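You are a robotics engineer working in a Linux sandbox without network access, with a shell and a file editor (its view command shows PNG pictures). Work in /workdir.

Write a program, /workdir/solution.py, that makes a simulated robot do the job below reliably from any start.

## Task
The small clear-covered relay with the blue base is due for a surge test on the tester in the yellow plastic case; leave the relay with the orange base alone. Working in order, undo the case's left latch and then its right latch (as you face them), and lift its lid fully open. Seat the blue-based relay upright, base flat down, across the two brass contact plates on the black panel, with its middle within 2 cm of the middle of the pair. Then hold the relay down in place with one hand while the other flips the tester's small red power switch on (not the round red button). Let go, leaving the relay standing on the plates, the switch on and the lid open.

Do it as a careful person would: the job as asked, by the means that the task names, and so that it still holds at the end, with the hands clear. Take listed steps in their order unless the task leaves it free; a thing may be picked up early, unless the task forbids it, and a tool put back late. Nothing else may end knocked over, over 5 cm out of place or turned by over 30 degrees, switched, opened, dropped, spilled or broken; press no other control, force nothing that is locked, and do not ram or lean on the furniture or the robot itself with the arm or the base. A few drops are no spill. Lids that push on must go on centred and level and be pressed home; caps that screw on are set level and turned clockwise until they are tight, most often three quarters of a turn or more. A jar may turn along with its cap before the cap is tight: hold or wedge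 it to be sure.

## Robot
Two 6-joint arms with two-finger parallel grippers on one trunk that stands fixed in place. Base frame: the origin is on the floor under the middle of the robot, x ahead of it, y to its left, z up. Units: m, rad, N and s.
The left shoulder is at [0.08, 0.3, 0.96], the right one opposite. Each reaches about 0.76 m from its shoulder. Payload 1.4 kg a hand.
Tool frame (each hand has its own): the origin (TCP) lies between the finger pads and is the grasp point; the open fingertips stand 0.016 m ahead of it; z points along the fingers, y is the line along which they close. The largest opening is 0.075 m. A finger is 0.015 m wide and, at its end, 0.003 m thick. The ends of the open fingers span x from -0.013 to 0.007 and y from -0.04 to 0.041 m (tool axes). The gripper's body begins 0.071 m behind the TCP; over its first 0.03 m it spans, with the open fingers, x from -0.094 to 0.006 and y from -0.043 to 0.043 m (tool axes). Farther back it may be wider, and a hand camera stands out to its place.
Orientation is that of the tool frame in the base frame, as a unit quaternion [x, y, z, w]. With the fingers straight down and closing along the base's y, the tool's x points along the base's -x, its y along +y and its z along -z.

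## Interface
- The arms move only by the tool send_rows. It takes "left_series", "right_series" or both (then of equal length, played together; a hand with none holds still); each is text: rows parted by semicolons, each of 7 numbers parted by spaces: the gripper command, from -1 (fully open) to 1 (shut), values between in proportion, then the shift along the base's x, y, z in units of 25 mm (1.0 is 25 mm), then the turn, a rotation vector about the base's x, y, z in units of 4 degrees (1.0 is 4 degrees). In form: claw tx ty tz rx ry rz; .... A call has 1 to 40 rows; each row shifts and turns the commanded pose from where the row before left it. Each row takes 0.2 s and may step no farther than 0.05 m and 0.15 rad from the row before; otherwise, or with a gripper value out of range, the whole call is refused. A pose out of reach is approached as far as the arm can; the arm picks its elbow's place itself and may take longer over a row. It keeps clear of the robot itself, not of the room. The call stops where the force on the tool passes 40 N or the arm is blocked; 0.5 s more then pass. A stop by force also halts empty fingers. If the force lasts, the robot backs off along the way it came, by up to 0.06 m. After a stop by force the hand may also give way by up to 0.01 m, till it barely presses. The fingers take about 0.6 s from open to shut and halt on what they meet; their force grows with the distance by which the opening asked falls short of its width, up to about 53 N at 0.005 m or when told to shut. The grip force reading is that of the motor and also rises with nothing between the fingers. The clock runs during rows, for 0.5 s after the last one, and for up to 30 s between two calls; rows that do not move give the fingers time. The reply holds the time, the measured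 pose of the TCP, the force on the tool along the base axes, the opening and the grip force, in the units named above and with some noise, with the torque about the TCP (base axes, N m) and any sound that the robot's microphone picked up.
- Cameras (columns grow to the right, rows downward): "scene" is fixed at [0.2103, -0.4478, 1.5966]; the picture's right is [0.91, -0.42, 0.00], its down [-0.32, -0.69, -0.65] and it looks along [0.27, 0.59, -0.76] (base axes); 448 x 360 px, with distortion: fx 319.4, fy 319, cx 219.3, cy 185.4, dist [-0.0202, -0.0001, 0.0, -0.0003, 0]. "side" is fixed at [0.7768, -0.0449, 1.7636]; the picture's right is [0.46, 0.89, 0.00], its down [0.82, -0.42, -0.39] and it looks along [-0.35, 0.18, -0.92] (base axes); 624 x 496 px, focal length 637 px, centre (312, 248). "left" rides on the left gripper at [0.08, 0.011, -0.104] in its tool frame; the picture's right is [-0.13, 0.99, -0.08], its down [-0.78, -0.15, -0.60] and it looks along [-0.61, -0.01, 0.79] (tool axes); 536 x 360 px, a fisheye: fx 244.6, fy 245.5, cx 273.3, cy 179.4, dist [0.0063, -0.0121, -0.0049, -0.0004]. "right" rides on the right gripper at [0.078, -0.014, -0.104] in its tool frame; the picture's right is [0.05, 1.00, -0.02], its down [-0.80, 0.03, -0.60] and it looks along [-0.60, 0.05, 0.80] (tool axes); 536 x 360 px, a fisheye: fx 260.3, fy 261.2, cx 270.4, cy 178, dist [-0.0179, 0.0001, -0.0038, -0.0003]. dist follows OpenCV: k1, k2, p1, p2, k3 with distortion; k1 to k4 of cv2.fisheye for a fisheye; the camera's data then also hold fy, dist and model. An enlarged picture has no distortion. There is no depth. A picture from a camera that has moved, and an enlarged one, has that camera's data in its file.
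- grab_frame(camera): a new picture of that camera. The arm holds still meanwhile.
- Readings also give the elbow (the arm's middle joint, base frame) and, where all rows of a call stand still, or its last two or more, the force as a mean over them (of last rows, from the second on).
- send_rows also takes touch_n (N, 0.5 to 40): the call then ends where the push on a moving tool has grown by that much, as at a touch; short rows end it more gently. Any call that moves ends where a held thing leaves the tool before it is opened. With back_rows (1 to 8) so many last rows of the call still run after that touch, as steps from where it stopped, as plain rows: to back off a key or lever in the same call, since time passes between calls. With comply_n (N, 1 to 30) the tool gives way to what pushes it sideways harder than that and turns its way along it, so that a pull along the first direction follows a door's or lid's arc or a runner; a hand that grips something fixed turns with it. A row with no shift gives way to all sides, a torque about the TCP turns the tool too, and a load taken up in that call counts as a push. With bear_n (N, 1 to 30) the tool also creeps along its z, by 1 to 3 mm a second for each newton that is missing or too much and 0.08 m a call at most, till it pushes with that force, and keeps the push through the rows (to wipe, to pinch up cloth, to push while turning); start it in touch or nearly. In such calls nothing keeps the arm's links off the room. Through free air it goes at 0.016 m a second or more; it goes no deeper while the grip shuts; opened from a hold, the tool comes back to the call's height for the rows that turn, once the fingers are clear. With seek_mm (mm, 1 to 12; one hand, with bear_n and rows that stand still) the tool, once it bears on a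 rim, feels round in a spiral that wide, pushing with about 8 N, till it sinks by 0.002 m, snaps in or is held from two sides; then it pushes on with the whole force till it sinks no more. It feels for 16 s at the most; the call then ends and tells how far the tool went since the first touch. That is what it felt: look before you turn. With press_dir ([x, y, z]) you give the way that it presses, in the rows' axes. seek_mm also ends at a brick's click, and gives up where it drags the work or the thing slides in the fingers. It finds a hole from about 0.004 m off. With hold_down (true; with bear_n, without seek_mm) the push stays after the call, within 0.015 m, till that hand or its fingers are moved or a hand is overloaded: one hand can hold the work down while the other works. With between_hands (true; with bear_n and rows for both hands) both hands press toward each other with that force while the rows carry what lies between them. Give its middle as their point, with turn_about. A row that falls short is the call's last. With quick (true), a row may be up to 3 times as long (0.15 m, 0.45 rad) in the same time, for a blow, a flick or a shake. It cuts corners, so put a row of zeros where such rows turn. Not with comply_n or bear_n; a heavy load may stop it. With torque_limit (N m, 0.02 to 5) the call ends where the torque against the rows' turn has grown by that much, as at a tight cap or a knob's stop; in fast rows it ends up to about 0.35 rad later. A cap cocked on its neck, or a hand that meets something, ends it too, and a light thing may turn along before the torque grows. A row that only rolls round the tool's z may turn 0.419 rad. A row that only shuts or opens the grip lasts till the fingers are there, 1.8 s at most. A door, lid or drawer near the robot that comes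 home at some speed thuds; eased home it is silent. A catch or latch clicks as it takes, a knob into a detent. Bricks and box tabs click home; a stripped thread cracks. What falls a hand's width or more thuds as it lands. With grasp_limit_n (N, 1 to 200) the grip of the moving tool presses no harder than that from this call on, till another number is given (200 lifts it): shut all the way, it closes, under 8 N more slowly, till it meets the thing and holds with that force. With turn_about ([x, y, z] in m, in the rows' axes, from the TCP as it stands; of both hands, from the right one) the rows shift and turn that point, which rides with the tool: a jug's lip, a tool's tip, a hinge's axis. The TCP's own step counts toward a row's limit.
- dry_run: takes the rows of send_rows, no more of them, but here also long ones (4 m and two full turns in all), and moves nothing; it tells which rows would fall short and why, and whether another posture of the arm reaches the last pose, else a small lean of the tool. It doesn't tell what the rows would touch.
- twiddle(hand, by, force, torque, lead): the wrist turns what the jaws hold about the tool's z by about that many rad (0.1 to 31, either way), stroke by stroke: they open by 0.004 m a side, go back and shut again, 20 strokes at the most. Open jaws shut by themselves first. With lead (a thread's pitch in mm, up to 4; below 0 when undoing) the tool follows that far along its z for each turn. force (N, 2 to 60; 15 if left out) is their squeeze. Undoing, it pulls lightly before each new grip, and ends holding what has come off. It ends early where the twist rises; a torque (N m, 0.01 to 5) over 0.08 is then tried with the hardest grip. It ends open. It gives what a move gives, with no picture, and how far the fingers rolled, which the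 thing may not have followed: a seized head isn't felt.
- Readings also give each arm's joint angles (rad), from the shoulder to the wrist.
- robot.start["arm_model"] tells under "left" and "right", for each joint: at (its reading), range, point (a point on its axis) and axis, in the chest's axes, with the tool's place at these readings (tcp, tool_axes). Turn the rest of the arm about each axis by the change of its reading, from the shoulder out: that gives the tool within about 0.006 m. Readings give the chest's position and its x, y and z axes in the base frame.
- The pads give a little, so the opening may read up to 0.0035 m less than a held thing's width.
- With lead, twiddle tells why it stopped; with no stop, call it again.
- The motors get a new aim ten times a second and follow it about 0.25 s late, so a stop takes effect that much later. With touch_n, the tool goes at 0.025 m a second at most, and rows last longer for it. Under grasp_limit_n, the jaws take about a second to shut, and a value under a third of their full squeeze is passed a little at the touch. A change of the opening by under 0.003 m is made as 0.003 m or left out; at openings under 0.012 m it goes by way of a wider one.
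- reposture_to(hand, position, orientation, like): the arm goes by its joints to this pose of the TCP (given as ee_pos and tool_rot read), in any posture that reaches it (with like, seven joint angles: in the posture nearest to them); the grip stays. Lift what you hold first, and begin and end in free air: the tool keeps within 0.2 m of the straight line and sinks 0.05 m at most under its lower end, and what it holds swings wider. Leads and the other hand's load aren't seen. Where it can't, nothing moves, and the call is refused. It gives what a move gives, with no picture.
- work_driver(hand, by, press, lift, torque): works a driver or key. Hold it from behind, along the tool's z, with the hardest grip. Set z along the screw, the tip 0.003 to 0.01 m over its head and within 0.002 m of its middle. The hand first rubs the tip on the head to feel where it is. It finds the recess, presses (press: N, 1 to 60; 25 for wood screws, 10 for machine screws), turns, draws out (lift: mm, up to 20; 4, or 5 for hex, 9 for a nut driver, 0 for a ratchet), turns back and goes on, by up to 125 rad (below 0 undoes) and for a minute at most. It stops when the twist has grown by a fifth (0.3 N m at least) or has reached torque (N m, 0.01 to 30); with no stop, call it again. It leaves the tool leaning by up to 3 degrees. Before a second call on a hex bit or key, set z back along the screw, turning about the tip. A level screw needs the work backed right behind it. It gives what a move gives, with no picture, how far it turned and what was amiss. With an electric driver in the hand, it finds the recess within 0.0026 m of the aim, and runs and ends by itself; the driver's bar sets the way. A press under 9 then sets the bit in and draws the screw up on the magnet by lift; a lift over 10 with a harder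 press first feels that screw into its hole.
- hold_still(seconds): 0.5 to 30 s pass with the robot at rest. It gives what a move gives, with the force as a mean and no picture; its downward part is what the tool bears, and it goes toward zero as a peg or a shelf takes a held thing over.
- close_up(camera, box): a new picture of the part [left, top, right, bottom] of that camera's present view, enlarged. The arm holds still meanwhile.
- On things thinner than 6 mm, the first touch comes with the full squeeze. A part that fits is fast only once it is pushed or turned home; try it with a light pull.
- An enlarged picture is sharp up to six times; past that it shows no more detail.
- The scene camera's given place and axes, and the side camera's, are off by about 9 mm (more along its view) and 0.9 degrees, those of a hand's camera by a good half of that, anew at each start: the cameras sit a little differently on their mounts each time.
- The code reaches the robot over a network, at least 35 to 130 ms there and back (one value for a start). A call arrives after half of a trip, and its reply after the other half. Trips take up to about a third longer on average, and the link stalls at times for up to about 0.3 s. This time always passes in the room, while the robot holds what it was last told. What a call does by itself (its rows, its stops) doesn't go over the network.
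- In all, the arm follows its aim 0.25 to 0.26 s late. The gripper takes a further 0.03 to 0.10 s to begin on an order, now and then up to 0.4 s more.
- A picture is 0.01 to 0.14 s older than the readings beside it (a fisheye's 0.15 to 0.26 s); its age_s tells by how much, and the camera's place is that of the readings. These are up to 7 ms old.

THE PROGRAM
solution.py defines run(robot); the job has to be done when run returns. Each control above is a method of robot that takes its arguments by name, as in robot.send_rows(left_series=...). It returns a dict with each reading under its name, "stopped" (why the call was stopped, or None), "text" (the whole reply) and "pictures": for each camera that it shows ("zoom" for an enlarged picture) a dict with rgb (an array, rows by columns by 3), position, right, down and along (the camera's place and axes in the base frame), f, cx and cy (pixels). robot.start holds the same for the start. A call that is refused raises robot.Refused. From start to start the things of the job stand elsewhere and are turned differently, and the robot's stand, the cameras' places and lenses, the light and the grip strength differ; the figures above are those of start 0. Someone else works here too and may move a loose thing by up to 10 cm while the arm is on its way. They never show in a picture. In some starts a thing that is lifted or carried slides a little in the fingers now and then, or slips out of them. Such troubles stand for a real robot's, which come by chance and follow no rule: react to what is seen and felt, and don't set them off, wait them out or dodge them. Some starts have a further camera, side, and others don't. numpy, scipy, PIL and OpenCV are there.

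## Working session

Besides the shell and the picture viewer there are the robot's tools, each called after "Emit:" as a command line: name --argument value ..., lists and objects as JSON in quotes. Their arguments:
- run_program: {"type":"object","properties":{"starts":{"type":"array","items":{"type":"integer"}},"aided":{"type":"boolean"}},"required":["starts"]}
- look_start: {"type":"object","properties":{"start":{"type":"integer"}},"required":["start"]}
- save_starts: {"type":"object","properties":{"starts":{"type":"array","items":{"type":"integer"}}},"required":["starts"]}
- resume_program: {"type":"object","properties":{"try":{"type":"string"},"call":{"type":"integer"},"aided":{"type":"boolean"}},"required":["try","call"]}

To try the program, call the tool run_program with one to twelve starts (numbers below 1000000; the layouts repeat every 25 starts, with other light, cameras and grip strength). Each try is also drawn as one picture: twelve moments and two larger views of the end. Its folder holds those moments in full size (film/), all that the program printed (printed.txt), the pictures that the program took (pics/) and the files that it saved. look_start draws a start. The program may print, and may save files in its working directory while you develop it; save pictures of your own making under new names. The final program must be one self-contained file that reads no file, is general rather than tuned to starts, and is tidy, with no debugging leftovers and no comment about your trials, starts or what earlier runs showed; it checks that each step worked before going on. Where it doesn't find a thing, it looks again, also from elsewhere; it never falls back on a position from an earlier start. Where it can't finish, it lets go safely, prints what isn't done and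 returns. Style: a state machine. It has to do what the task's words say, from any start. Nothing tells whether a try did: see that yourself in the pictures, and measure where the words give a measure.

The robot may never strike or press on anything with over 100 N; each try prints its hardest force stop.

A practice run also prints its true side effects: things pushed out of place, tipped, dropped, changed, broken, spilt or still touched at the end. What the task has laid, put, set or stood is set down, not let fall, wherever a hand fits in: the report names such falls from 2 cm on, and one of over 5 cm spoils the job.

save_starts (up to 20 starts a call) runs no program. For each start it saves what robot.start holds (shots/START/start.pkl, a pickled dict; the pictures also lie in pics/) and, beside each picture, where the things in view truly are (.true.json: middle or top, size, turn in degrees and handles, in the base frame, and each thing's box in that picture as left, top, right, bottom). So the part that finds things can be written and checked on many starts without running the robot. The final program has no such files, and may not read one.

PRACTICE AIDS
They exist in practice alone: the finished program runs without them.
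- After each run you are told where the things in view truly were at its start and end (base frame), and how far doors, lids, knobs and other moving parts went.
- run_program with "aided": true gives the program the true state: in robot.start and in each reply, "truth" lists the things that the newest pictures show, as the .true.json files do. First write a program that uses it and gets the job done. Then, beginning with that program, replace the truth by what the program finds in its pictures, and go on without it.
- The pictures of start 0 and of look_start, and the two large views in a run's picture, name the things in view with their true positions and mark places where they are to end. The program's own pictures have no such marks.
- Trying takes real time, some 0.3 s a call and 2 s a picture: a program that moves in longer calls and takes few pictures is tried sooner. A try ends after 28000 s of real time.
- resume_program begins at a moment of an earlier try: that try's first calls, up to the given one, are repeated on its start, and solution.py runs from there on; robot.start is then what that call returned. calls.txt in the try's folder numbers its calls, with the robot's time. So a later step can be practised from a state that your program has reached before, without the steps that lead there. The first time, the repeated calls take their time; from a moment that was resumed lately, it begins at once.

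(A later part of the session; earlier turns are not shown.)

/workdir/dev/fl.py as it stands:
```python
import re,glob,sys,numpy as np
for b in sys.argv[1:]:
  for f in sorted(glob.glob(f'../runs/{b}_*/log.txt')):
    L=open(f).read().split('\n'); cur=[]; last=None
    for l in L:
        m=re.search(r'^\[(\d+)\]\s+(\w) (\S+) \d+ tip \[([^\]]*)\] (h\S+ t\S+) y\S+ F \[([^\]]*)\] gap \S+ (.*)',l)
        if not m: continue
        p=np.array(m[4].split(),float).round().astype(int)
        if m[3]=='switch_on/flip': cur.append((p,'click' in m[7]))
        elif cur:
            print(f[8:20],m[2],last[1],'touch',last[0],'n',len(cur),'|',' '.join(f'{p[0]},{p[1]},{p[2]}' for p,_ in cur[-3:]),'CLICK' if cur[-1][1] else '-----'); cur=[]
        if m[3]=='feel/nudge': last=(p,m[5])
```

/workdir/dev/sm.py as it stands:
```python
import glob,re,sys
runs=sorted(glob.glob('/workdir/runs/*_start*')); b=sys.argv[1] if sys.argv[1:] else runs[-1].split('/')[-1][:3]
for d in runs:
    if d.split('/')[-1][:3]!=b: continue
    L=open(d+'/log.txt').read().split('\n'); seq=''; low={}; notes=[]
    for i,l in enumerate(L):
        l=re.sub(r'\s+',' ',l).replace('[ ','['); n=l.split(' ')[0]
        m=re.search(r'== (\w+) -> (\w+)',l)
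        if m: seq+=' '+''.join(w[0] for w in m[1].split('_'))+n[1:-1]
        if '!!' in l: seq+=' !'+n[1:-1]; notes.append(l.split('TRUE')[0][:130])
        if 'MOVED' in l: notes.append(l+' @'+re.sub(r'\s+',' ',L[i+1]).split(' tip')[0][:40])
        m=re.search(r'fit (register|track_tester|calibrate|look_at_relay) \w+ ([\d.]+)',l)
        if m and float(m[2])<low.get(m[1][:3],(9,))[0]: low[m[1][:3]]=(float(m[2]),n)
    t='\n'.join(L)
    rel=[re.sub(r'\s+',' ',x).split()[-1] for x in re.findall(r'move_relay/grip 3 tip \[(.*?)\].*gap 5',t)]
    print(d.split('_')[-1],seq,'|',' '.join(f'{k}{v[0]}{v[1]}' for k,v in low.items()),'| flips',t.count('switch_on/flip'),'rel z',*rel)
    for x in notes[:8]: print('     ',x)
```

```bash
cd /workdir/dev; python3 sm.py 040 2>&1 | cut -c1-220 | head -60; python3 fl.py 040 2>&1 | cut -c1-220 | head -60; for s in 206 153 171 131 23 18; do echo == $s; grep -h "fit find_lever" ../runs/040_start$s/log.txt | cut -c1-100; grep " corr l" ../runs/040_start$s/log.txt | tail -1;  grep " corr r" ../runs/040_start$s/log.txt | tail -1; done
```

```text
start131  S16 LL30 RL45 OL61 SR84 SO86 BN107 SO141 SO148 PB168 PB170 C175 | cal0.49[13] reg0.56[64] tra0.78[109] loo0.73[84] | flips 0 rel z 117.6
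      [140] MOVED relay [83. 5. 113.] tilt 0 @[140] l switch_on/relax 5
start153  S16 LL30 RL46 OL63 SR92 SO94 BN112 SO146 SO153 PB171 PB173 C178 | cal0.49[9] reg0.64[116] tra0.61[17] loo0.74[92] | flips 4 rel z 115.8
      [162] MOVED relay [74.3 4.8 112. ] tilt 0 @[162] r put_back/slide_tester 26
start171  S16 !24 LL43 RL59 OL79 SR106 SO108 BN130 SO142 SR169 SO204 SO211 PB232 PB234 C239 | cal0.52[9] reg0.64[138] tra0.85[132] loo0.73[169] | flips 5 rel z 112.2 109.9
      [24] !! SETBACK the right arm was stopped: stopped in row 1 (right hand): the force on the tool passed its limit at 40 N (the read
      [121] MOVED relay [72.5 8. 113. ] tilt 0 @[121] r bring_near/slide_tester 12
      [124] MOVED relay [72.5 12.8 113. ] tilt 0 @[124] r bring_near/slide_tester 11
      [127] MOVED relay [71.4 16.8 113. ] tilt 0 @[127] r bring_near/slide_tester 10
      [227] MOVED relay [68.9 1. 113. ] tilt 0 @[227] r put_back/slide_tester 13
start18  S17 LL31 RL46 OL63 SR64 BN82 SR84 BN100 SR102 MR116 MR142 SR177 SO212 SO219 PB239 PB241 C246 | cal0.46[13] reg0.04[150] tra0.81[102] loo0.63[121] | flips 5 rel z 35.3 110.9
      [145] MOVED relay [233.3 -204.7 29. ] tilt 0 @[145] l travel/travel 14
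      [147] MOVED relay [246.5 -209.5 29. ] tilt 0 @[147] fit spot left 0.12 moved [ 6.7 6.7
start206  S16 LL30 RL45 OL61 SR82 SO84 BN108 SO139 SO146 PB168 PB170 C175 | cal0.51[13] reg0.56[64] tra0.78[170] loo0.79[82] | flips 0 rel z 118.9
start23  S17 LL32 RL50 OL68 SR91 SO122 SO129 PB130 C135 | cal0.51[9] reg0.22[71] tra0.74[18] loo0.64[74] | flips 3 rel z 120.4
040_start153 l h-15 t75 touch [-99 -47 104] n 4 | -100,-44,105 -100,-41,105 -118,-28,112 CLICK
040_start171 l h-26 t70 touch [-96 -51 103] n 5 | -95,-47,108 -95,-45,111 -131,-17,119 CLICK
040_start18/ l h0 t49 touch [-100  -49   96] n 5 | -102,-47,98 -102,-47,98 -97,-8,133 CLICK
040_start23/ l h0 t50 touch [-102  -50   96] n 3 | -102,-49,97 -102,-49,97 -104,-39,102 CLICK
== 206
[115]    fit find_lever right 0.60 moved [-0.3  1.1  0.2] [0. 0. 0.]
[146]    fit find_lever left 0.11 moved [-0.1  2.8  0.9] [0. 0. 0.]
[146]    fit find_lever left 0.45 moved [0.1 0.2 1.4] [0. 0. 0.]
[173]    corr l bias [-0.5  0.4 -0.4  1.  -1.1  0.8] offset [ -2.9 -15.    5.6] skew [ 0.2  0.1 -0.1]
[115]    corr r bias [-1.4 -0.4  2.1  2.6 -0.7 -0. ] offset [  1.2 -11.6   1.7] skew [-0.4  0.1  0. ]
== 153
[119]    fit find_lever left 0.62 moved [ 0.5 -1.1  0.9] [0. 0. 0.]
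[153]    fit find_lever right 0.16 moved [-1.1 -4.1 -1.9] [0. 0. 0.]
[153]    fit find_lever right 0.62 moved [0.8 0.1 0.8] [0. 0. 0.]
[119]    corr l bias [-1.6 -0.2  0.4  0.8 -0.8 -3. ] offset [-8.  -4.8  2.3] skew [-0.4 -0.3 -0.3]
[176]    corr r bias [ 0.3 -0.5  0.6 -0.4 -2.1  1.2] offset [-13.1 -22.6   1. ] skew [-0.2  0.5  0.1]
== 171
[139]    fit find_lever left 0.65 moved [-0.4  0.3  0.2] [0. 0. 0.]
[174]    fit find_lever left 0.61 moved [-0.3 -0.5  1.2] [0. 0. 0.]
[211]    fit find_lever right 0.19 moved [-1.6 -2.3 -2.2] [0. 0. 0.]
[211]    fit find_lever right 0.64 moved [0.5 0.5 0.5] [0. 0. 0.]
[174]    corr l bias [ 1.3  0.1  0.8  1.5  1.4 -0.6] offset [3.3 2.  1.5] skew [0.3 0.3 0. ]
[237]    corr r bias [ 0.  -0.2  0.  -5.9  0.4  1.9] offset [-14.8  -1.7   7.2] skew [-0.3  0.1 -0.5]
== 131
[115]    fit find_lever right 0.58 moved [-0.2  0.7  0.2] [0. 0. 0.]
[148]    fit find_lever left 0.12 moved [-0.9  0.9 -0.2] [0. 0. 0.]
[148]    fit find_lever left 0.66 moved [-1.5 -0.7  1.6] [0. 0. 0.]
[173]    corr l bias [-0.2  0.2 -0.4  1.3 -1.2  1.3] offset [-2.7 -3.6  4.6] skew [ 0.6 -0.1  0.2]
[115]    corr r bias [-1.1  0.5  1.3  2.9 -0.8 -0.8] offset [ 4.8 -0.   4.5] skew [-0.2  0.5 -0.2]
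== 23
[96]    fit find_lever left 0.61 moved [-0.6  2.3 -0.3] [0. 0. 0.]
[129]    fit find_lever left 0.10 moved [1.  2.7 0.3] [0. 0. 0.]
[129]    fit find_lever left 0.54 moved [-0.9  0.1  1.2] [0. 0. 0.]
[133]    corr l bias [ 0.2 -0.1  0.4 -1.6 -0.5  0.8] offset [-9.6 -1.3 -1. ] skew [-0.2 -0.8 -0. ]
[99]    corr r bias [ 0.8  1.   0.8  2.5  2.5 -0.7] offset [15.2 -1.9  4.1] skew [-0.2 -0.1  0.1]
== 18
[182]    fit find_lever left 0.63 moved [0.7 1.3 1.1] [0. 0. 0.]
[219]    fit find_lever left 0.14 moved [-2.   4.  -2.5] [0. 0. 0.]
[219]    fit find_lever left 0.63 moved [0.  0.4 1.3] [0. 0. 0.]
[244]    corr l bias [ 0.7 -0.1  1.   1.8 -2.6 -0.6] offset [ 6.3  0.3 12.6] skew [0.1 0.5 0.4]
[222]    corr r bias [ 1.7 -0.2 -0.4 -0.1  2.5 -1.5] offset [3.7 2.8 6. ] skew [-0.5  0.4 -1.3]
```

```bash
cd /workdir/dev; sed -n '/^\[127\]/,/^\[140\]/p' ../runs/040_start206/log.txt | cut -c1-200; echo; sed -n '/^\[127\]/,/^\[142\]/p' ../runs/040_start131/log.txt | cut -c1-200; echo; sed -n '/^\[100\]/,/^\[143\]/p' ../runs/040_start171/log.txt | cut -c1-250
```

```text
[127]    l switch_on/hold_down 7 tip [ 82.2   4.6 143.5] h-70 t26 y-160 F [-1.4 -0.1 10.4] gap 0.0  
[128]    r flip/reach 10 tip [-101.8  -61.2  105.3] h-5 t75 y-93 F [-1.4 -5.6  2.6] gap 7.9  
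[129]    r reach/settle 1 tip [-100.5  -61.5  102.7] h-5 t75 y-94 F [-2.6 -6.8  1.4] gap 7.9  
[130]    r feel/nudge 1 tip [-98.7 -55.5 105.7] h-5 t76 y-93 F [-3.1 -9.9  1.7] gap 7.9  
[131]    r feel/nudge 1 tip [-98.8 -53.1 104.8] h-5 t76 y-92 F [-2.7 -7.7  1. ] gap 7.9  
[132]    r feel/nudge 1 tip [-98.9 -49.8 104.1] h-5 t76 y-93 F [1.  3.4 0. ] gap 7.9  
[133]    r feel/nudge 1 tip [-99.4 -48.1 103.5] h-5 t75 y-95 F [ -6.4 -18.9   2.3] gap 7.9  
[134]    r feel/nudge 1 tip [-99.9 -44.  105.1] h-4 t76 y-94 F [ -2.3 -10.5   3.3] gap 8.1  
[135]    r feel/nudge 1 tip [-99.5 -39.9 102.1] h-5 t76 y-94 F [-0.1 -0.5  0.7] gap 7.9 click 
[136]    r flip/relax 1 tip [-99.  -39.9 103. ] h-5 t76 y-93 F [-0.6 -2.8 -1.3] gap 7.9  
[137]    r <module>/switch_on 12 tip [-116.6 -159.8  141.8] h-9 t49 y-101 F [ 0.6 -6.4 -2.9] gap 7.9  
[138]    l switch_on/relax 4 tip [ 84.3   1.9 145.5] h-71 t27 y-160 F [-6.5 -1.1 -2. ] gap 0.0  
[139]    l <module>/switch_on 4 tip [ 58.2  -9.7 165.1] h-71 t25 y-160 F [6.  3.  0.2] gap 0.0  
[139] == SWITCH_ON -> SWITCH_ON cpu 81 t 301 TRUE case [397.9 443.1 758. ] -2.6 left =168.0 right=164.3 lid=105.0 24  [ 81.    4.5 113. ] yaw 88 tilt 0 110 [198.5 -92.2  29. ] yaw 7 tilt 0 power=18.0 
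[140]    l travel/travel 8 tip [-89.5 -45.5 303.9] h-67 t25 y-156 F [ 1.  -1.7 -1.7] gap 0.0  

[127]    l feel/nudge 1 tip [ 85.4   6.2 147.3] h-69 t37 y-159 F [3.9 1.8 5.3] gap 0.0  
[128]    l switch_on/hold_down 9 tip [ 84.8   6.6 145.3] h-68 t37 y-159 F [ 1.4  2.1 10.8] gap 0.0  
[129]    r flip/reach 10 tip [-102.1  -61.8  105.3] h-5 t75 y-95 F [-3.5 -9.2  1.3] gap 7.9  
[130]    r reach/settle 1 tip [-100.   -61.1  103. ] h-5 t75 y-95 F [-1.8 -5.   1.7] gap 7.9  
[131]    r feel/nudge 1 tip [-98.3 -54.6 106.4] h-5 t76 y-94 F [ -2.8 -11.4   2.9] gap 7.9  
[132]    r feel/nudge 1 tip [-98.7 -51.3 104.4] h-5 t76 y-94 F [-2.6 -8.2  1.4] gap 7.9  
[133]    r feel/nudge 1 tip [-99.4 -49.5 104.4] h-5 t76 y-94 F [-3.  -9.4  2.6] gap 8.1  
[134]    r feel/nudge 1 tip [-99.9 -46.8 105.2] h-5 t76 y-94 F [ -3.1 -10.    2.7] gap 8.1  
[135]    r feel/nudge 1 tip [-99.6 -42.1 105.3] h-4 t76 y-94 F [-3.  -9.3  1.5] gap 7.9 click 
[136]    r feel/nudge 1 tip [-98.8 -40.6  98.6] h-5 t76 y-94 F [-1.8 -9.2  2.2] gap 7.9  
[137]    r feel/nudge 1 tip [-99.  -37.  102.7] h-5 t76 y-94 F [ -2.5 -12.2   1.7] gap 7.9  
[138]    r flip/relax 1 tip [-98.6 -37.2 103. ] h-5 t76 y-94 F [-1.8 -6.5  0.4] gap 7.9  
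[139]    r <module>/switch_on 12 tip [-125.7 -160.4  136.8] h-15 t49 y-105 F [ 1.2  5.2 -1.6] gap 7.9  
[140]    MOVED relay [ 83.   5. 113.] tilt 0
[140]    l switch_on/relax 5 tip [ 85.6   8.5 147.7] h-68 t38 y-159 F [-1.  -0.7  0.5] gap 0.0  
[141]    l <module>/switch_on 4 tip [ 52.6  -5.8 170.5] h-68 t35 y-159 F [ 2.9  1.1 -1.4] gap 0.0  
[141] == SWITCH_ON -> SWITCH_ON cpu 81 t 296 TRUE case [378.8 436.1 758. ] -2.1 left =168.0 right=165.3 lid=105.0 24  [ 83.   5. 113.] yaw 87 tilt 0 110 [216.5 -86.2  29. ] yaw 6 tilt 0 power=18.0 fir
[142]    l travel/travel 8 tip [-81.  -37.6 308.3] h-65 t24 y-155 F [ 0.7 -0.5 -2. ] gap 0.0  

[100]    r feel/nudge 1 tip [ 79.4   8.  112.5] h-33 t40 y-123 F [0.5 1.  1.8] gap 34.8  
[101]    r feel/nudge 1 tip [ 79.8  10.  112.3] h-33 t41 y-124 F [-0.   3.1  2.7] gap 34.7  
[102]    r feel/nudge 1 tip [ 79.7  10.8 112.5] h-32 t41 y-124 F [-0.   5.1  4.4] gap 34.7  
[103]    r move_relay/grip 3 tip [ 80.   10.5 112.2] h-32 t41 y-124 F [0.4 2.5 2.3] gap 55.6  
[104]    r move_relay/nudge 6 tip [ 62.9 -16.6 159.5] h-33 t40 y-123 F [ 1.3  2.7 -1.3] gap 55.6  
[105]    fit register right 0.82 moved [-0.   1.4 -0.2] [ 0.2  0.2 -0.1]
[105]    corr r bias [-0.1 -0.1 -0.4 -5.5  0.4  1.6] offset [-20.5   0.8   2.7] skew [-0.2  0.4  0.5]
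[106]    fit spot right 0.76 moved [ 3.7 -1.6 -1.6] [-0.   0.  -0.4]
[106]    fit look_at_relay right 0.76 moved [ 0. -0.  0.] [ 0. -0.  0.]
[106]    fit look_at_relay right 0.76 moved [ 0. -0. -0.] [ 0.1  0.2 -0.1]
[106]    fit look_at_relay right 0.76 moved [-0. -0. -0.] [ 0.1  0.2 -0.2]
[106]    fit look_at_relay right 0.76 moved [-0. -0. -0.] [ 0.1  0.2 -0.1]
[106]    corr r bias [-0.1 -0.1 -0.4 -5.5  0.4  1.6] offset [-20.5   0.8   4.2] skew [-0.2  0.4  0.5]
[106]    relay [ 75.5   4.  113. ] h19 t180 y147 TRUE case [ 554.4 -497.5  748. ] -107.8 left =167.2 right=168.0 lid=105.0 24  [ 74.6   4.6 113. ] yaw 57 tilt 0 110 [ 190.2 -225.1   29. ] yaw 13 tilt 0 power=-18.0 fire =-0.0
[106] == SEAT_RELAY -> SWITCH_ON cpu 62 t 211 TRUE case [ 554.4 -497.5  748. ] -107.8 left =167.2 right=168.0 lid=105.0 24  [ 74.6   4.6 113. ] yaw 57 tilt 0 110 [ 190.2 -225.1   29. ] yaw 13 tilt 0 power=-18.0 fire =-0.0
[107]    r travel/travel 11 tip [ -21.  -277.3  321.3] h-4 t26 y-95 F [-0.1  2.   2. ] gap 55.6  
[108]    fit track_tester side 0.88 moved [ 3.1 -0.2  0. ] [ 0.   0.  -0.2]
[108] == SWITCH_ON -> BRING_NEAR cpu 63 t 220 TRUE case [ 554.4 -497.5  748. ] -107.8 left =167.2 right=168.0 lid=105.0 24  [ 74.6   4.6 113. ] yaw 57 tilt 0 110 [ 190.2 -225.1   29. ] yaw 13 tilt 0 power=-18.0 fire =-0.0
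[109]    fit track_tester side 0.88 moved [ 3.1 -0.2  0. ] [ 0.   0.  -0.2]
[110]    r travel/travel 16 tip [  -0.4 -171.1  116.6] h-0 t25 y-1 F [ 0.9 -2.1  2.6] gap 35.7  
[111]    fit register right 0.81 moved [ 1.1  0.3 -2.8] [-0.5  0.4 -0.1]
[111]    corr r bias [-0.  -0.1 -0.2 -5.7  0.4  1.8] offset [-22.3  -1.5   7.3] skew [ 0.1 -0.1  0.5]
[112]    r slide_tester/reach 5 tip [  -0.7 -156.8   70.9] h1 t24 y-0 F [ 0.9 -3.   0.7] gap 35.7  
[113]    r reach/settle 1 tip [  -1.  -151.8   72.7] h1 t25 y-0 F [ 0.4 -4.7  0.3] gap 35.7  
[114]    r slide_tester/nudge 3 tip [  -0.8 -141.8   50.7] h1 t25 y-0 F [ 0.6 -3.1  1.2] gap 35.7  
[115]    r slide_tester/grip 3 tip [  -0.7 -142.    50.5] h1 t25 y-0 F [ 0.2 -2.8  1.9] gap 15.8  
[116]    r bring_near/slide_tester 40 tip [  -4.7 -145.6   49.2] h1 t26 y-0 F [ 3.2  8.8 -0.2] gap 15.8  
[117]    r bring_near/slide_tester 16 tip [  -8.2 -150.5   48.8] h1 t26 y-0 F [3.4 9.9 0.2] gap 15.8  
[118]    r bring_near/slide_tester 12 tip [ -14.8 -160.2   48.6] h2 t26 y-1 F [3.3 7.4 1.4] gap 15.8  
[119]    r bring_near/slide_tester 12 tip [ -21.  -171.6   48.7] h2 t26 y-2 F [2.7 9.1 2. ] gap 15.8  
[120]    r bring_near/slide_tester 12 tip [ -28.  -185.1   48.7] h2 t26 y-2 F [3.9 7.7 3. ] gap 15.8  
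[121]    MOVED relay [ 72.5   8.  113. ] tilt 0
[121]    r bring_near/slide_tester 12 tip [ -34.2 -198.6   48.6] h2 t26 y-2 F [3.2 9.  4.3] gap 15.8  
[122]    r bring_near/slide_tester 12 tip [ -39.7 -211.5   48.2] h2 t25 y-2 F [ 5.4 10.8  3.4] gap 15.8  
[123]    r bring_near/slide_tester 11 tip [ -46.2 -226.2   48.2] h1 t25 y-3 F [4.9 9.3 4.8] gap 15.8  
[124]    MOVED relay [ 72.5  12.8 113. ] tilt 0
[124]    r bring_near/slide_tester 11 tip [ -52.6 -241.7   48.6] h2 t25 y-3 F [5.4 7.1 7.2] gap 15.8  
[125]    r bring_near/slide_tester 11 tip [ -58.8 -257.1   48.2] h1 t25 y-3 F [2.7 9.5 1.3] gap 15.8  
[126]    r bring_near/slide_tester 11 tip [ -64.2 -272.5   47.8] h2 t25 y-3 F [ 4.5 10.   5.2] gap 15.8  
[127]    MOVED relay [ 71.4  16.8 113. ] tilt 0
[127]    r bring_near/slide_tester 10 tip [ -69.6 -288.1   48.2] h2 t25 y-3 F [ 3.6 10.3  6. ] gap 15.8  
[128]    r slide_tester/relax 8 tip [ -70.6 -283.4   50.5] h2 t27 y-3 F [-1.4 -3.3  4. ] gap 15.8  
[129]    r slide_tester/grip 3 tip [ -70.5 -285.5   47.3] h2 t26 y-3 F [-1.1  0.5  1.5] gap 33.8  
[130]    r slide_tester/nudge 6 tip [ -69.9 -320.3  104. ] h4 t24 y-2 F [ 0.3  3.3 -1.4] gap 33.8  
[130] == BRING_NEAR -> SWITCH_ON cpu 67 t 279 TRUE case [ 436.3 -400.6  748. ] -112.1 left =167.3 right=168.0 lid=105.0 24  [ 71.7  15.8 113. ] yaw 60 tilt 0 110 [252.  -64.3  29. ] yaw 17 tilt 0 power=-18.0 fire =-0.0
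[131]    r travel/travel 15 tip [   8.7 -138.4  318.4] h5 t26 y-85 F [-0.5 -2.  -2.6] gap 33.8  
[132]    fit track_tester side 0.85 moved [ -0.3 -11.8   0. ] [ 0.   0.  -4.7]
[133]    l travel/travel 14 tip [-149.4 -112.3  150.3] h-25 t50 y-116 F [-6.7 -7.1 -0.2] gap 7.9  
[134]    fit register left 0.66 moved [ -2.7 -17.6  14.9] [-1.2 -2.6 -0.8]
[134]    corr l bias [ 1.3  0.1  0.7  1.3  1.1 -0.7] offset [2.4 2.  2.3] skew [ 0.2  0.4 -0.1]
[135]    l poise_at_switch/reach 2 tip [-147.7 -110.5  151.5] h-25 t51 y-115 F [0.4 1.8 1.4] gap 7.9  
[136]    l reach/settle 1 tip [-144.6 -111.5  150.9] h-25 t51 y-115 F [-3.3 -2.5  0.6] gap 7.9  
[137]    l reach/settle 1 tip [-145.5 -112.8  147.2] h-25 t51 y-115 F [-0.9 -0.1  1.6] gap 7.9  
[138]    fit register left 0.64 moved [ 0.6 -0.2  0.4] [-0.2 -0.1  0.4]
[138]    corr l bias [ 1.3  0.1  0.8  1.5  1.3 -0.6] offset [3.4 1.7 2.8] skew [0.4 0.4 0.1]
[139]    fit find_lever left 0.65 moved [-0.4  0.3  0.2] [0. 0. 0.]
[139]    corr l bias [ 1.3  0.1  0.8  1.5  1.3 -0.6] offset [3.9 1.5 2.6] skew [0.4 0.4 0.1]
[140]    r travel/travel 8 tip [ 71.5 -26.4 170.4] h-3 t21 y-94 F [-1.   0.8  1.9] gap 0.0  
[141]    fit register right 0.84 moved [-5.2 -2.8  0.6] [-0.   0.1 -0.3]
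[141]    corr r bias [-0.1 -0.1 -0.1 -5.8  0.4  1.8] offset [-16.9   1.1   6.9] skew [-0.  -0.2  0.1]
[142]    fit spot right 0.78 moved [12.9 -1.3 -0.3] [ 0.  -0.   3.9]
[142]    fit look_at_relay right 0.78 moved [ 0. -0. -0.] [ 0. -0.  0.]
[142]    fit look_at_relay right 0.78 moved [ 0.  -0.  -0.1] [0.1 0.  0. ]
[142]    fit look_at_relay right 0.78 moved [ 0. -0. -0.] [ 0.  0. -0.]
[142]    fit look_at_relay right 0.79 moved [ 0.  -0.  -0.1] [ 0.  0. -0.]
[142]    corr r bias [-0.1 -0.1 -0.1 -5.8  0.4  1.8] offset [-16.9   1.1   7.2] skew [ 0.  -0.2  0.1]
[142]    relay [ 71.9  16.5 113. ] h-51 t180 y151 TRUE case [ 436.3 -400.6  748. ] -112.1 left =167.3 right=168.0 lid=105.0 24  [ 71.7  15.8 113. ] yaw 60 tilt 0 110 [252.  -64.3  29. ] yaw 17 tilt 0 power=-18.0 fire =-0.0
[142] == SWITCH_ON -> SEAT_RELAY cpu 78 t 297 TRUE case [ 436.3 -400.6  748. ] -112.1 left =167.3 right=168.0 lid=105.0 24  [ 71.7  15.8 113. ] yaw 60 tilt 0 110 [252.  -64.3  29. ] yaw 17 tilt 0 power=-18.0 fire =-0.0
[143]    l travel/travel 14 tip [-474.7 -354.6  324.5] h-7 t26 y-97 F [2.4 3.5 2.2] gap 7.9  
```

```bash
cd /workdir/dev; sed -n '/^\[62\]/,/^\[160\]/p' ../runs/040_start18/log.txt | grep -v "corr\|slide_tester" | cut -c1-250
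```

```text
(no output)
```

```bash
cd /workdir/dev; sed -n '/^\[63\]/,/^\[160\]/p' ../runs/040_start18/log.txt | grep -v "corr\|slide_tester\|fit look_at" | cut -c1-250
```

```text
[63]    lid 105 TRUE case [680.3 102.6 756. ] -53.4 left =168.0 right=168.0 lid=105.0 24  [  83.  -241.4   29. ] yaw 53 tilt 0 110 [ 206.2 -238.2   29. ] yaw 7 tilt 0 power=-18.0 fire =-0.0
[63] == OPEN_LID -> SEAT_RELAY cpu 44 t 133 TRUE case [680.3 102.6 756. ] -53.4 left =168.0 right=168.0 lid=105.0 24  [  83.  -241.4   29. ] yaw 53 tilt 0 110 [ 206.2 -238.2   29. ] yaw 7 tilt 0 power=-18.0 fire =-0.0
[64]    fit track_tester side 0.88 moved [2.8 1.9 0. ] [ 0.   0.  -0.4]
[64] == SEAT_RELAY -> BRING_NEAR cpu 44 t 133 TRUE case [680.3 102.6 756. ] -53.4 left =168.0 right=168.0 lid=105.0 24  [  83.  -241.4   29. ] yaw 53 tilt 0 110 [ 206.2 -238.2   29. ] yaw 7 tilt 0 power=-18.0 fire =-0.0
[65]    fit track_tester side 0.88 moved [2.8 1.9 0. ] [ 0.   0.  -0.4]
[66]    r travel/travel 17 tip [   2.9 -182.1  112.3] h-0 t40 y-0 F [0.4 3.3 1.5] gap 34.1  
[67]    fit register right 0.82 moved [ 4.3  2.4 -0.2] [-0.5 -0.2  0.1]
[69]    r reach/settle 1 tip [   1.1 -153.9   73.3] h0 t40 y-0 F [ 1.4 -4.8  1.7] gap 34.1  
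[70]    r reach/settle 1 tip [  -0.4 -151.8   75.2] h0 t41 y0 F [0.8 2.  1.2] gap 34.1  
[71]    r reach/settle 1 tip [   0.1 -153.1   73.4] h0 t40 y0 F [0.6 0.3 2.2] gap 34.1  
[72]    r reach/settle 1 tip [  -0.  -154.2   71.6] h-0 t40 y0 F [-0.6 -0.9  1.9] gap 34.1  
[82] == BRING_NEAR -> SEAT_RELAY cpu 48 t 180 TRUE case [615.7  95.3 756. ] -57.5 left =168.0 right=168.0 lid=105.0 24  [ 128.7 -176.4   29. ] yaw 58 tilt 0 110 [ 251.3 -164.4   29. ] yaw 12 tilt 0 power=-18.0 fire =-0.0
[83]    r travel/travel 16 tip [  37.7 -431.4  305.9] h-8 t24 y-98 F [-1.1  0.2 -3. ] gap 33.8  
[84]    fit track_tester side 0.85 moved [ 9.  -7.3  0. ] [ 0.   0.  -4.5]
[84] == SEAT_RELAY -> BRING_NEAR cpu 48 t 184 TRUE case [615.7  95.3 756. ] -57.5 left =168.0 right=168.0 lid=105.0 24  [ 128.7 -176.4   29. ] yaw 58 tilt 0 110 [ 251.3 -164.4   29. ] yaw 12 tilt 0 power=-18.0 fire =-0.0
[85]    fit track_tester side 0.87 moved [-0.  0.  0.] [ 0.  0. -0.]
[86]    r travel/travel 16 tip [   2.5 -182.3  112.1] h0 t40 y-0 F [0.  0.4 2.8] gap 33.8  
[87]    fit register right 0.82 moved [-4.  -2.3 -1. ] [0.2 0.4 0.2]
[89]    r reach/settle 1 tip [   0.3 -153.4   72.1] h-0 t40 y-0 F [-0.3 -4.8  1.3] gap 33.8  
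[100] == BRING_NEAR -> SEAT_RELAY cpu 51 t 210 TRUE case [573.7 117.1 756. ] -64.9 left =168.0 right=168.0 lid=105.0 24  [ 187.9 -129.6   29. ] yaw 65 tilt 0 110 [ 308.  -101.9   29. ] yaw 19 tilt 0 power=-18.0 fire =-0.0
[101]    r travel/travel 16 tip [ 123.8 -408.1  304.7] h-4 t24 y-94 F [-1.5 -1.3 -3.9] gap 33.8  
[102]    fit track_tester side 0.81 moved [ 10.7 -18.5   0. ] [ 0.   0.  -7.2]
[102] == SEAT_RELAY -> MAKE_ROOM cpu 52 t 214 TRUE case [573.7 117.1 756. ] -64.9 left =168.0 right=168.0 lid=105.0 24  [ 187.9 -129.6   29. ] yaw 65 tilt 0 110 [ 308.  -101.9   29. ] yaw 19 tilt 0 power=-18.0 fire =-0.0
[103]    fit track_tester side 0.87 moved [-0.  0.  0.] [ 0.   0.  -0.1]
[104]    r travel/travel 15 tip [   2.1 -181.9  110.3] h0 t40 y-0 F [ 0.6 -0.8  2. ] gap 33.8  
[105]    fit register right 0.84 moved [-0.6 -1.2  0.5] [-0.1  0.1 -0.2]
[107]    r reach/settle 1 tip [   2.  -154.2   70.8] h-0 t40 y-0 F [ 2.4 -6.4  2.5] gap 33.8  
[108]    r reach/settle 1 tip [   0.3 -153.8   71.1] h0 t40 y0 F [0.1 0.4 0.4] gap 33.8  
[116] == MAKE_ROOM -> MAKE_ROOM cpu 56 t 236 TRUE case [607.7 145.2 756. ] -66.1 left =168.0 right=168.0 lid=105.0 24  [ 202.5 -168.1   29. ] yaw 66 tilt 0 110 [ 321.9 -137.9   29. ] yaw 20 tilt 0 power=-18.0 fire =-0.0
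[117]    r travel/travel 15 tip [ 165.4 -430.2  307. ] h3 t25 y-87 F [-1.6  2.1  1. ] gap 33.8  
[118]    fit track_tester side 0.88 moved [ 0.9 -2.4  0. ] [ 0.   0.  -1.3]
[119]    r travel/travel 11 tip [ 192.2 -192.8   96.3] h-25 t50 y-116 F [ 1.  -3.5  1.8] gap 55.7  
[120]    fit register right 0.50 moved [-7.2 -6.6  1. ] [ 0.   2.9 -2.9]
[120]    fit register right 0.53 moved [-26.9 -19.6   6.6] [-2.   5.2 -4.8]
[121]    fit spot right 0.63 moved [-0.8 -0.5 -2.4] [0.  0.  0.5]
[121]    relay [ 200.8 -172.5   29. ] h-157 t180 y64 TRUE case [607.7 145.2 756. ] -66.1 left =168.0 right=168.0 lid=105.0 24  [ 202.5 -168.1   29. ] yaw 66 tilt 0 110 [ 321.9 -137.9   29. ] yaw 20 tilt 0 power=-18.0 fire =-0.0
[122]    r move_relay/reach 4 tip [ 197.6 -179.5   63.4] h-26 t50 y-116 F [-0.3 -1.5 -0.2] gap 55.7  
[123]    fit spot right 0.69 moved [ 0.2 -2.5  0.2] [ 0.   0.  -1.1]
[123]    relay [ 203.1 -173.4   29. ] h-256 t180 y62 TRUE case [607.7 145.2 756. ] -66.1 left =168.0 right=168.0 lid=105.0 24  [ 202.5 -168.1   29. ] yaw 66 tilt 0 110 [ 321.9 -137.9   29. ] yaw 20 tilt 0 power=-18.0 fire =-0.0
[124]    r move_relay/nudge 3 tip [ 207.4 -166.    31.3] h-26 t50 y-117 F [-0.5 -5.1  3.4] gap 55.7  
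[125]    r move_relay/settle 1 tip [ 207.2 -164.8   32.4] h-26 t50 y-117 F [-0.7 -2.8  1.6] gap 55.7  
[126]    r move_relay/grip 3 tip [ 207.6 -162.5   35. ] h-26 t50 y-117 F [-0.  -0.1  0.5] gap 34.8  
[127]    r move_relay/nudge 3 tip [ 208.2 -170.1   53.6] h-27 t48 y-116 F [-1.3  2.4 -4.1] gap 34.8  
[128]    r travel/travel 5 tip [ 168.  -179.7   55.5] h-17 t48 y-106 F [-0.   4.1 -2.8] gap 34.8  
[129]    r move_relay/settle 1 tip [ 162.2 -178.3   64.1] h-16 t49 y-105 F [ 0.7  7.2 -3.2] gap 34.8  
[130]    r move_relay/settle 1 tip [ 162.6 -176.5   68.4] h-15 t50 y-105 F [-0.1  2.9 -2.3] gap 34.8  
[131]    r feel/nudge 2 tip [ 162.5 -173.7   68.9] h-15 t51 y-106 F [-0.3 -1.2  0.3] gap 34.8  
[132]    r feel/nudge 2 tip [ 163.4 -175.9   55.7] h-15 t51 y-106 F [-0.8  4.1  0.4] gap 34.8  
[133]    r feel/nudge 1 tip [ 162.9 -176.8   47.1] h-15 t51 y-106 F [0.7 0.3 1.1] gap 34.8  
[134]    r feel/nudge 1 tip [ 162.9 -177.2   41.9] h-15 t51 y-106 F [0.  0.8 1.9] gap 34.8  
[135]    r feel/nudge 1 tip [ 162.5 -176.5   39.8] h-15 t51 y-106 F [ 1.  -1.3  2.5] gap 34.8  
[136]    r feel/nudge 1 tip [ 162.4 -176.8   35.1] h-15 t51 y-106 F [ 0.9 -1.1  0.9] gap 34.8  
[137]    r feel/nudge 1 tip [ 162.2 -175.6   35.2] h-15 t51 y-106 F [ 0.4 -0.4  0.4] gap 34.8  
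[138]    r feel/nudge 1 tip [ 162.8 -174.2   35.3] h-15 t52 y-106 F [-0.   0.1  2.5] gap 34.8  
[139]    r move_relay/grip 3 tip [ 162.8 -174.2   35.3] h-15 t52 y-106 F [ 0.3 -0.5  2. ] gap 55.7  
[140]    r move_relay/nudge 6 tip [ 154.7 -204.8   87.4] h-15 t52 y-106 F [-0.8  5.1 -1.1] gap 55.7  
[141]    fit register right 0.58 moved [6.6 0.8 5.8] [ 0.7 -0.3 -1.6]
[141]    fit register right 0.46 moved [22.3  6.4 12.3] [ 3.3 -6.6 -1.7]
[142]    fit spot right 0.64 moved [ 0.9  2.  -0. ] [-0.  -0.  -0.3]
[142]    relay [ 159.4 -183.9   29. ] h-204 t180 y74 TRUE case [607.7 145.2 756. ] -66.1 left =168.0 right=168.0 lid=105.0 24  [ 161.9 -180.8   29. ] yaw 77 tilt 0 110 [ 321.9 -137.9   29. ] yaw 20 tilt 0 power=-18.0 fire =-0.0
[142] == MAKE_ROOM -> SEAT_RELAY cpu 79 t 275 TRUE case [607.7 145.2 756. ] -66.1 left =168.0 right=168.0 lid=105.0 24  [ 161.9 -180.8   29. ] yaw 77 tilt 0 110 [ 321.9 -137.9   29. ] yaw 20 tilt 0 power=-18.0 fire =-0.0
[143]    r travel/travel 11 tip [ 165.6 -434.7  305.8] h3 t25 y-87 F [-0.5 -2.6 -5.4] gap 55.7  
[144]    fit track_tester side 0.88 moved [ 0.9 -2.4  0. ] [ 0.   0.  -1.3]
[145]    MOVED relay [ 233.3 -204.7   29. ] tilt 0
[145]    l travel/travel 14 tip [ 149.5 -208.7   95.1] h-16 t49 y-106 F [-9.  -0.7 -0.2] gap 56.2  
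[146]    fit register left 0.38 moved [ 8.3 -2.4  7.3] [ 0.9 -1.6 -2.8]
[146]    fit register left 0.41 moved [  2.3 -13.5  20.2] [-0.  -5.8 -6.9]
[147]    MOVED relay [ 246.5 -209.5   29. ] tilt 0
[147]    fit spot left 0.12 moved [ 6.7  6.7 17. ] [0.  0.  6.8]
[147]    fit spot left 0.13 moved [ 7.   7.1 16.9] [-0.1 -0.1  9.2]
[147]    find_relay left blue 0.15 [ 255.4 -196.2   26.9] h-90 t180 y53
[147]    find_relay left blue 0.13 [ 182.9 -231.9   18.4] h53 t90 y-127
[148]    fit spot left 0.09 moved [-3.9  3.7 17.5] [0.  0.  3.6]
[148]    fit spot left 0.12 moved [33.5 14.  15.4] [ 0.   0.2 -1.5]
[148]    find_relay left blue 0.72 [ 246.1 -215.6   32.8] h-90 t180 y76
[148]    relay [ 245.3 -216.3   29. ] h-67 t180 y76 TRUE case [607.7 145.2 756. ] -66.1 left =168.0 right=168.0 lid=105.0 24  [ 246.5 -209.5   29. ] yaw 74 tilt 0 110 [ 321.9 -137.9   29. ] yaw 20 tilt 0 power=-18.0 fire =-0.0
[149]    l travel/travel 16 tip [ 219.6 -212.2   96.6] h-104 t50 y166 F [-1.8 -0.8  1.5] gap 56.2  
[150]    fit register left 0.04 moved [-3.1  1.8  6. ] [ 0.2 -0.1  0.1]
[150]    fit register left 0.04 moved [-9.6  4.6  7. ] [ 0.3 -0.2  0.6]
[151]    fit spot left 0.80 moved [3.3 1.1 4.8] [-0.  -0.  -3.7]
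[151]    relay [ 245.7 -212.9   29. ] h-90 t180 y72 TRUE case [607.7 145.2 756. ] -66.1 left =168.0 right=168.0 lid=105.0 24  [ 246.5 -209.5   29. ] yaw 74 tilt 0 110 [ 321.9 -137.9   29. ] yaw 20 tilt 0 power=-18.0 fire =-0.0
[152]    l move_relay/reach 3 tip [ 239.  -210.4   68.8] h-107 t50 y161 F [-12.8  -6.8   1.1] gap 56.2  
[153]    l reach/settle 1 tip [ 238.3 -209.6   62.5] h-107 t50 y162 F [-13.1  -7.6   0.3] gap 56.2  
[154]    fit spot left 0.69 moved [ 0.3 -0.1  0.2] [-0.  -0.  -0.8]
[154]    relay [ 246.1 -212.2   29. ] h-24 t180 y74 TRUE case [607.7 145.2 756. ] -66.1 left =168.0 right=168.0 lid=105.0 24  [ 246.5 -209.5   29. ] yaw 74 tilt 0 110 [ 321.9 -137.9   29. ] yaw 20 tilt 0 power=-18.0 fire =-0.0
[155]    l move_relay/nudge 3 tip [ 252.1 -216.4   32.9] h-109 t50 y163 F [-14.3  -5.    1.9] gap 56.2  
[156]    l move_relay/settle 1 tip [ 255.9 -213.2   34. ] h-108 t50 y162 F [-10.1  -5.    2.4] gap 56.2  
[157]    l move_relay/settle 1 tip [ 255.7 -215.5   32.8] h-108 t50 y162 F [3.2 1.  0.1] gap 56.2  
[158]    l move_relay/grip 3 tip [ 254.7 -217.    26.3] h-108 t50 y163 F [ 0.   0.3 -0.6] gap 34.8  
[159]    l move_relay/nudge 3 tip [ 247.1 -221.    38.6] h-110 t48 y164 F [ 0.   0.1 -3.9] gap 34.8  
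[160]    l travel/travel 30 tip [ 79.    1.9 152.7] h-35 t49 y-126 F [-2.8 -3.   0.5] gap 34.8  
```

```bash
cd /workdir; sed -n 303,345p src/e_job.py; sed -n '/^\[17\]/,/^\[30\]/p' runs/040_start171/log.txt | cut -c1-220
```

```text
            raise Setback("no hand can get at the relay")
        self.slide_tester(shift)
        return State.MAKE_ROOM

    def bring_near(self):
        """Slide the tester by as little as brings the rest of the job within reach, keeping it off the relays."""
        scene, tester = self.scene, self.scene.tester
        footprint = [scene.obstacles(scene.left)[name] for name in ("body", "handle", "hasps")]

        def clears(shift, relay):
            if not relay or scene.on_panel(relay):
                return True
            swept = relay(RELAY_SPHERES) - np.linspace(0.3 * shift, shift, 8)[:, None]
            return min(box.distance(swept).min() for box in footprint) > 0.022

        shifts = sorted((mm(x, y, 0) for x in range(-80, 21, 10) for y in range(-240, -29, 10)),
                        key=lambda shift: norm(shift * [1.5, 1, 0]))
        shifts = [shift for shift in shifts @ tester.R.T
                  if clears(shift, scene.orange) and -(self.home or tester).local(tester.p + shift)[1] < MOST_DRAW]
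        for last in (State.SWITCH_ON, State.SEAT_RELAY):
            steps = {self.after(), *STEPS[:STEPS.index(last) + 1]} - self.done
            serving = [shift for shift in shifts
                       if all(self.within_reach(step, tester.shifted(shift), 0) for step in steps)]
            for shift in serving:
                if clears(shift, scene.relay):
                    self.slide_tester(shift)
                    return self.after()
        if not serving:
            raise Setback("the tester can't be brought within reach")
        return State.MAKE_ROOM

    def within_reach(self, step, tester, leeway):
        """Whether the arms would do a step with ease if the tester stood at a pose."""
        scene = self.scene
        if step is State.OPEN_LID:
            return min(scene.nearest(tester(mm(x, 140, 0))) for x in LATCH_X.values()) < LID_REACH + leeway
        if step is State.SEAT_RELAY:
            places = [PLATES] + ([scene.tester.local(scene.relay.p)] if scene.on_panel(scene.relay) else [])
            return max(scene.nearest(tester(place)) for place in places) < SEAT_REACH + leeway
        return step is not State.SWITCH_ON or bool(self.hands_for_switching(tester, leeway))

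    # The relay.

[17]    fit track_tester side 0.87 moved [ 0. -0.  0.] [ 0.  0. -0.]
[18]    r travel/travel 16 tip [ -98.4 -150.1  168.2] h1 t25 y-0 F [0.2 0.2 1.3] gap 0.0  
[19]    fit register right 0.88 moved [ 2.7 -0.3 -6. ] [0.9 0.8 0.2]
[19]    corr r bias [-0.3 -1.8 -0.7 -3.2  0.5  1.9] offset [-11.3   1.7  -4. ] skew [0.5 0.1 0.1]
[19]    hasp 0 TRUE case [ 550.1 -496.5  748. ] -107.3 left =0.0 right=0.0 lid=-0.0 24  [ 122.6 -217.5   29. ] yaw 25 tilt 0 110 [ 188.  -222.3   29. ] yaw 12 tilt 0
[20]    r undo_latch/reach 5 tip [ -97.7 -129.6  127.6] h-1 t25 y-0 F [ 1.4 -5.3 -0.1] gap 0.0  
[21]    r reach/settle 1 tip [ -99.1 -124.9  128.8] h-0 t25 y-0 F [ 0.6 -4.6  0.1] gap 0.0  
[22]    r undo_latch/nudge 7 tip [ -99.5 -110.3  124.2] h-2 t23 y-0 F [ 1.1 -7.8  0.9] gap 0.0  
[23]    r left_latch/undo_latch 13 tip [-103.2 -111.9  114.6] h2 t23 y0 F [-0.2  1.   8.7] gap 0.0  
[24]    r undo_latch/grip 3 tip [-101.4 -115.9  117.8] h2 t23 y0 F [ 0.1 -1.9 -0.7] gap 10.8  stopped in row 1 (right hand): the force on the tool passed its limit at 40 N (the readings are from after the stop); the comm
[24] !! SETBACK the right arm was stopped: stopped in row 1 (right hand): the force on the tool passed its limit at 40 N (the readings are from after the stop); the commanded pose is now the measured one TRUE case [ 551.
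[25]    l let_go/relax 1 tip [-560.8 -455.2  324.2] h-12 t26 y-102 F [-1.7 -2.1 -1.6] gap 46.9  
[26]    r let_go/relax 1 tip [-102.5 -117.   117.7] h2 t23 y0 F [ 1.1 -2.7 -0.4] gap 10.6  
[27]    r let_go/nudge 5 tip [-101.1 -131.5  156.6] h2 t22 y0 F [-0.9  3.8 -0.7] gap 10.6  
[28]    r travel/travel 16 tip [ -21.  -276.8  318.6] h-5 t25 y-94 F [-1.5  1.7  1.3] gap 10.6  
[29]    fit track_tester side 0.88 moved [ 0.6 -0.3  0. ] [ 0.   0.  -0.1]
[30]    r travel/travel 16 tip [-100.  -148.3  167.6] h2 t25 y-1 F [-0.6  2.4  2. ] gap 0.0  
```

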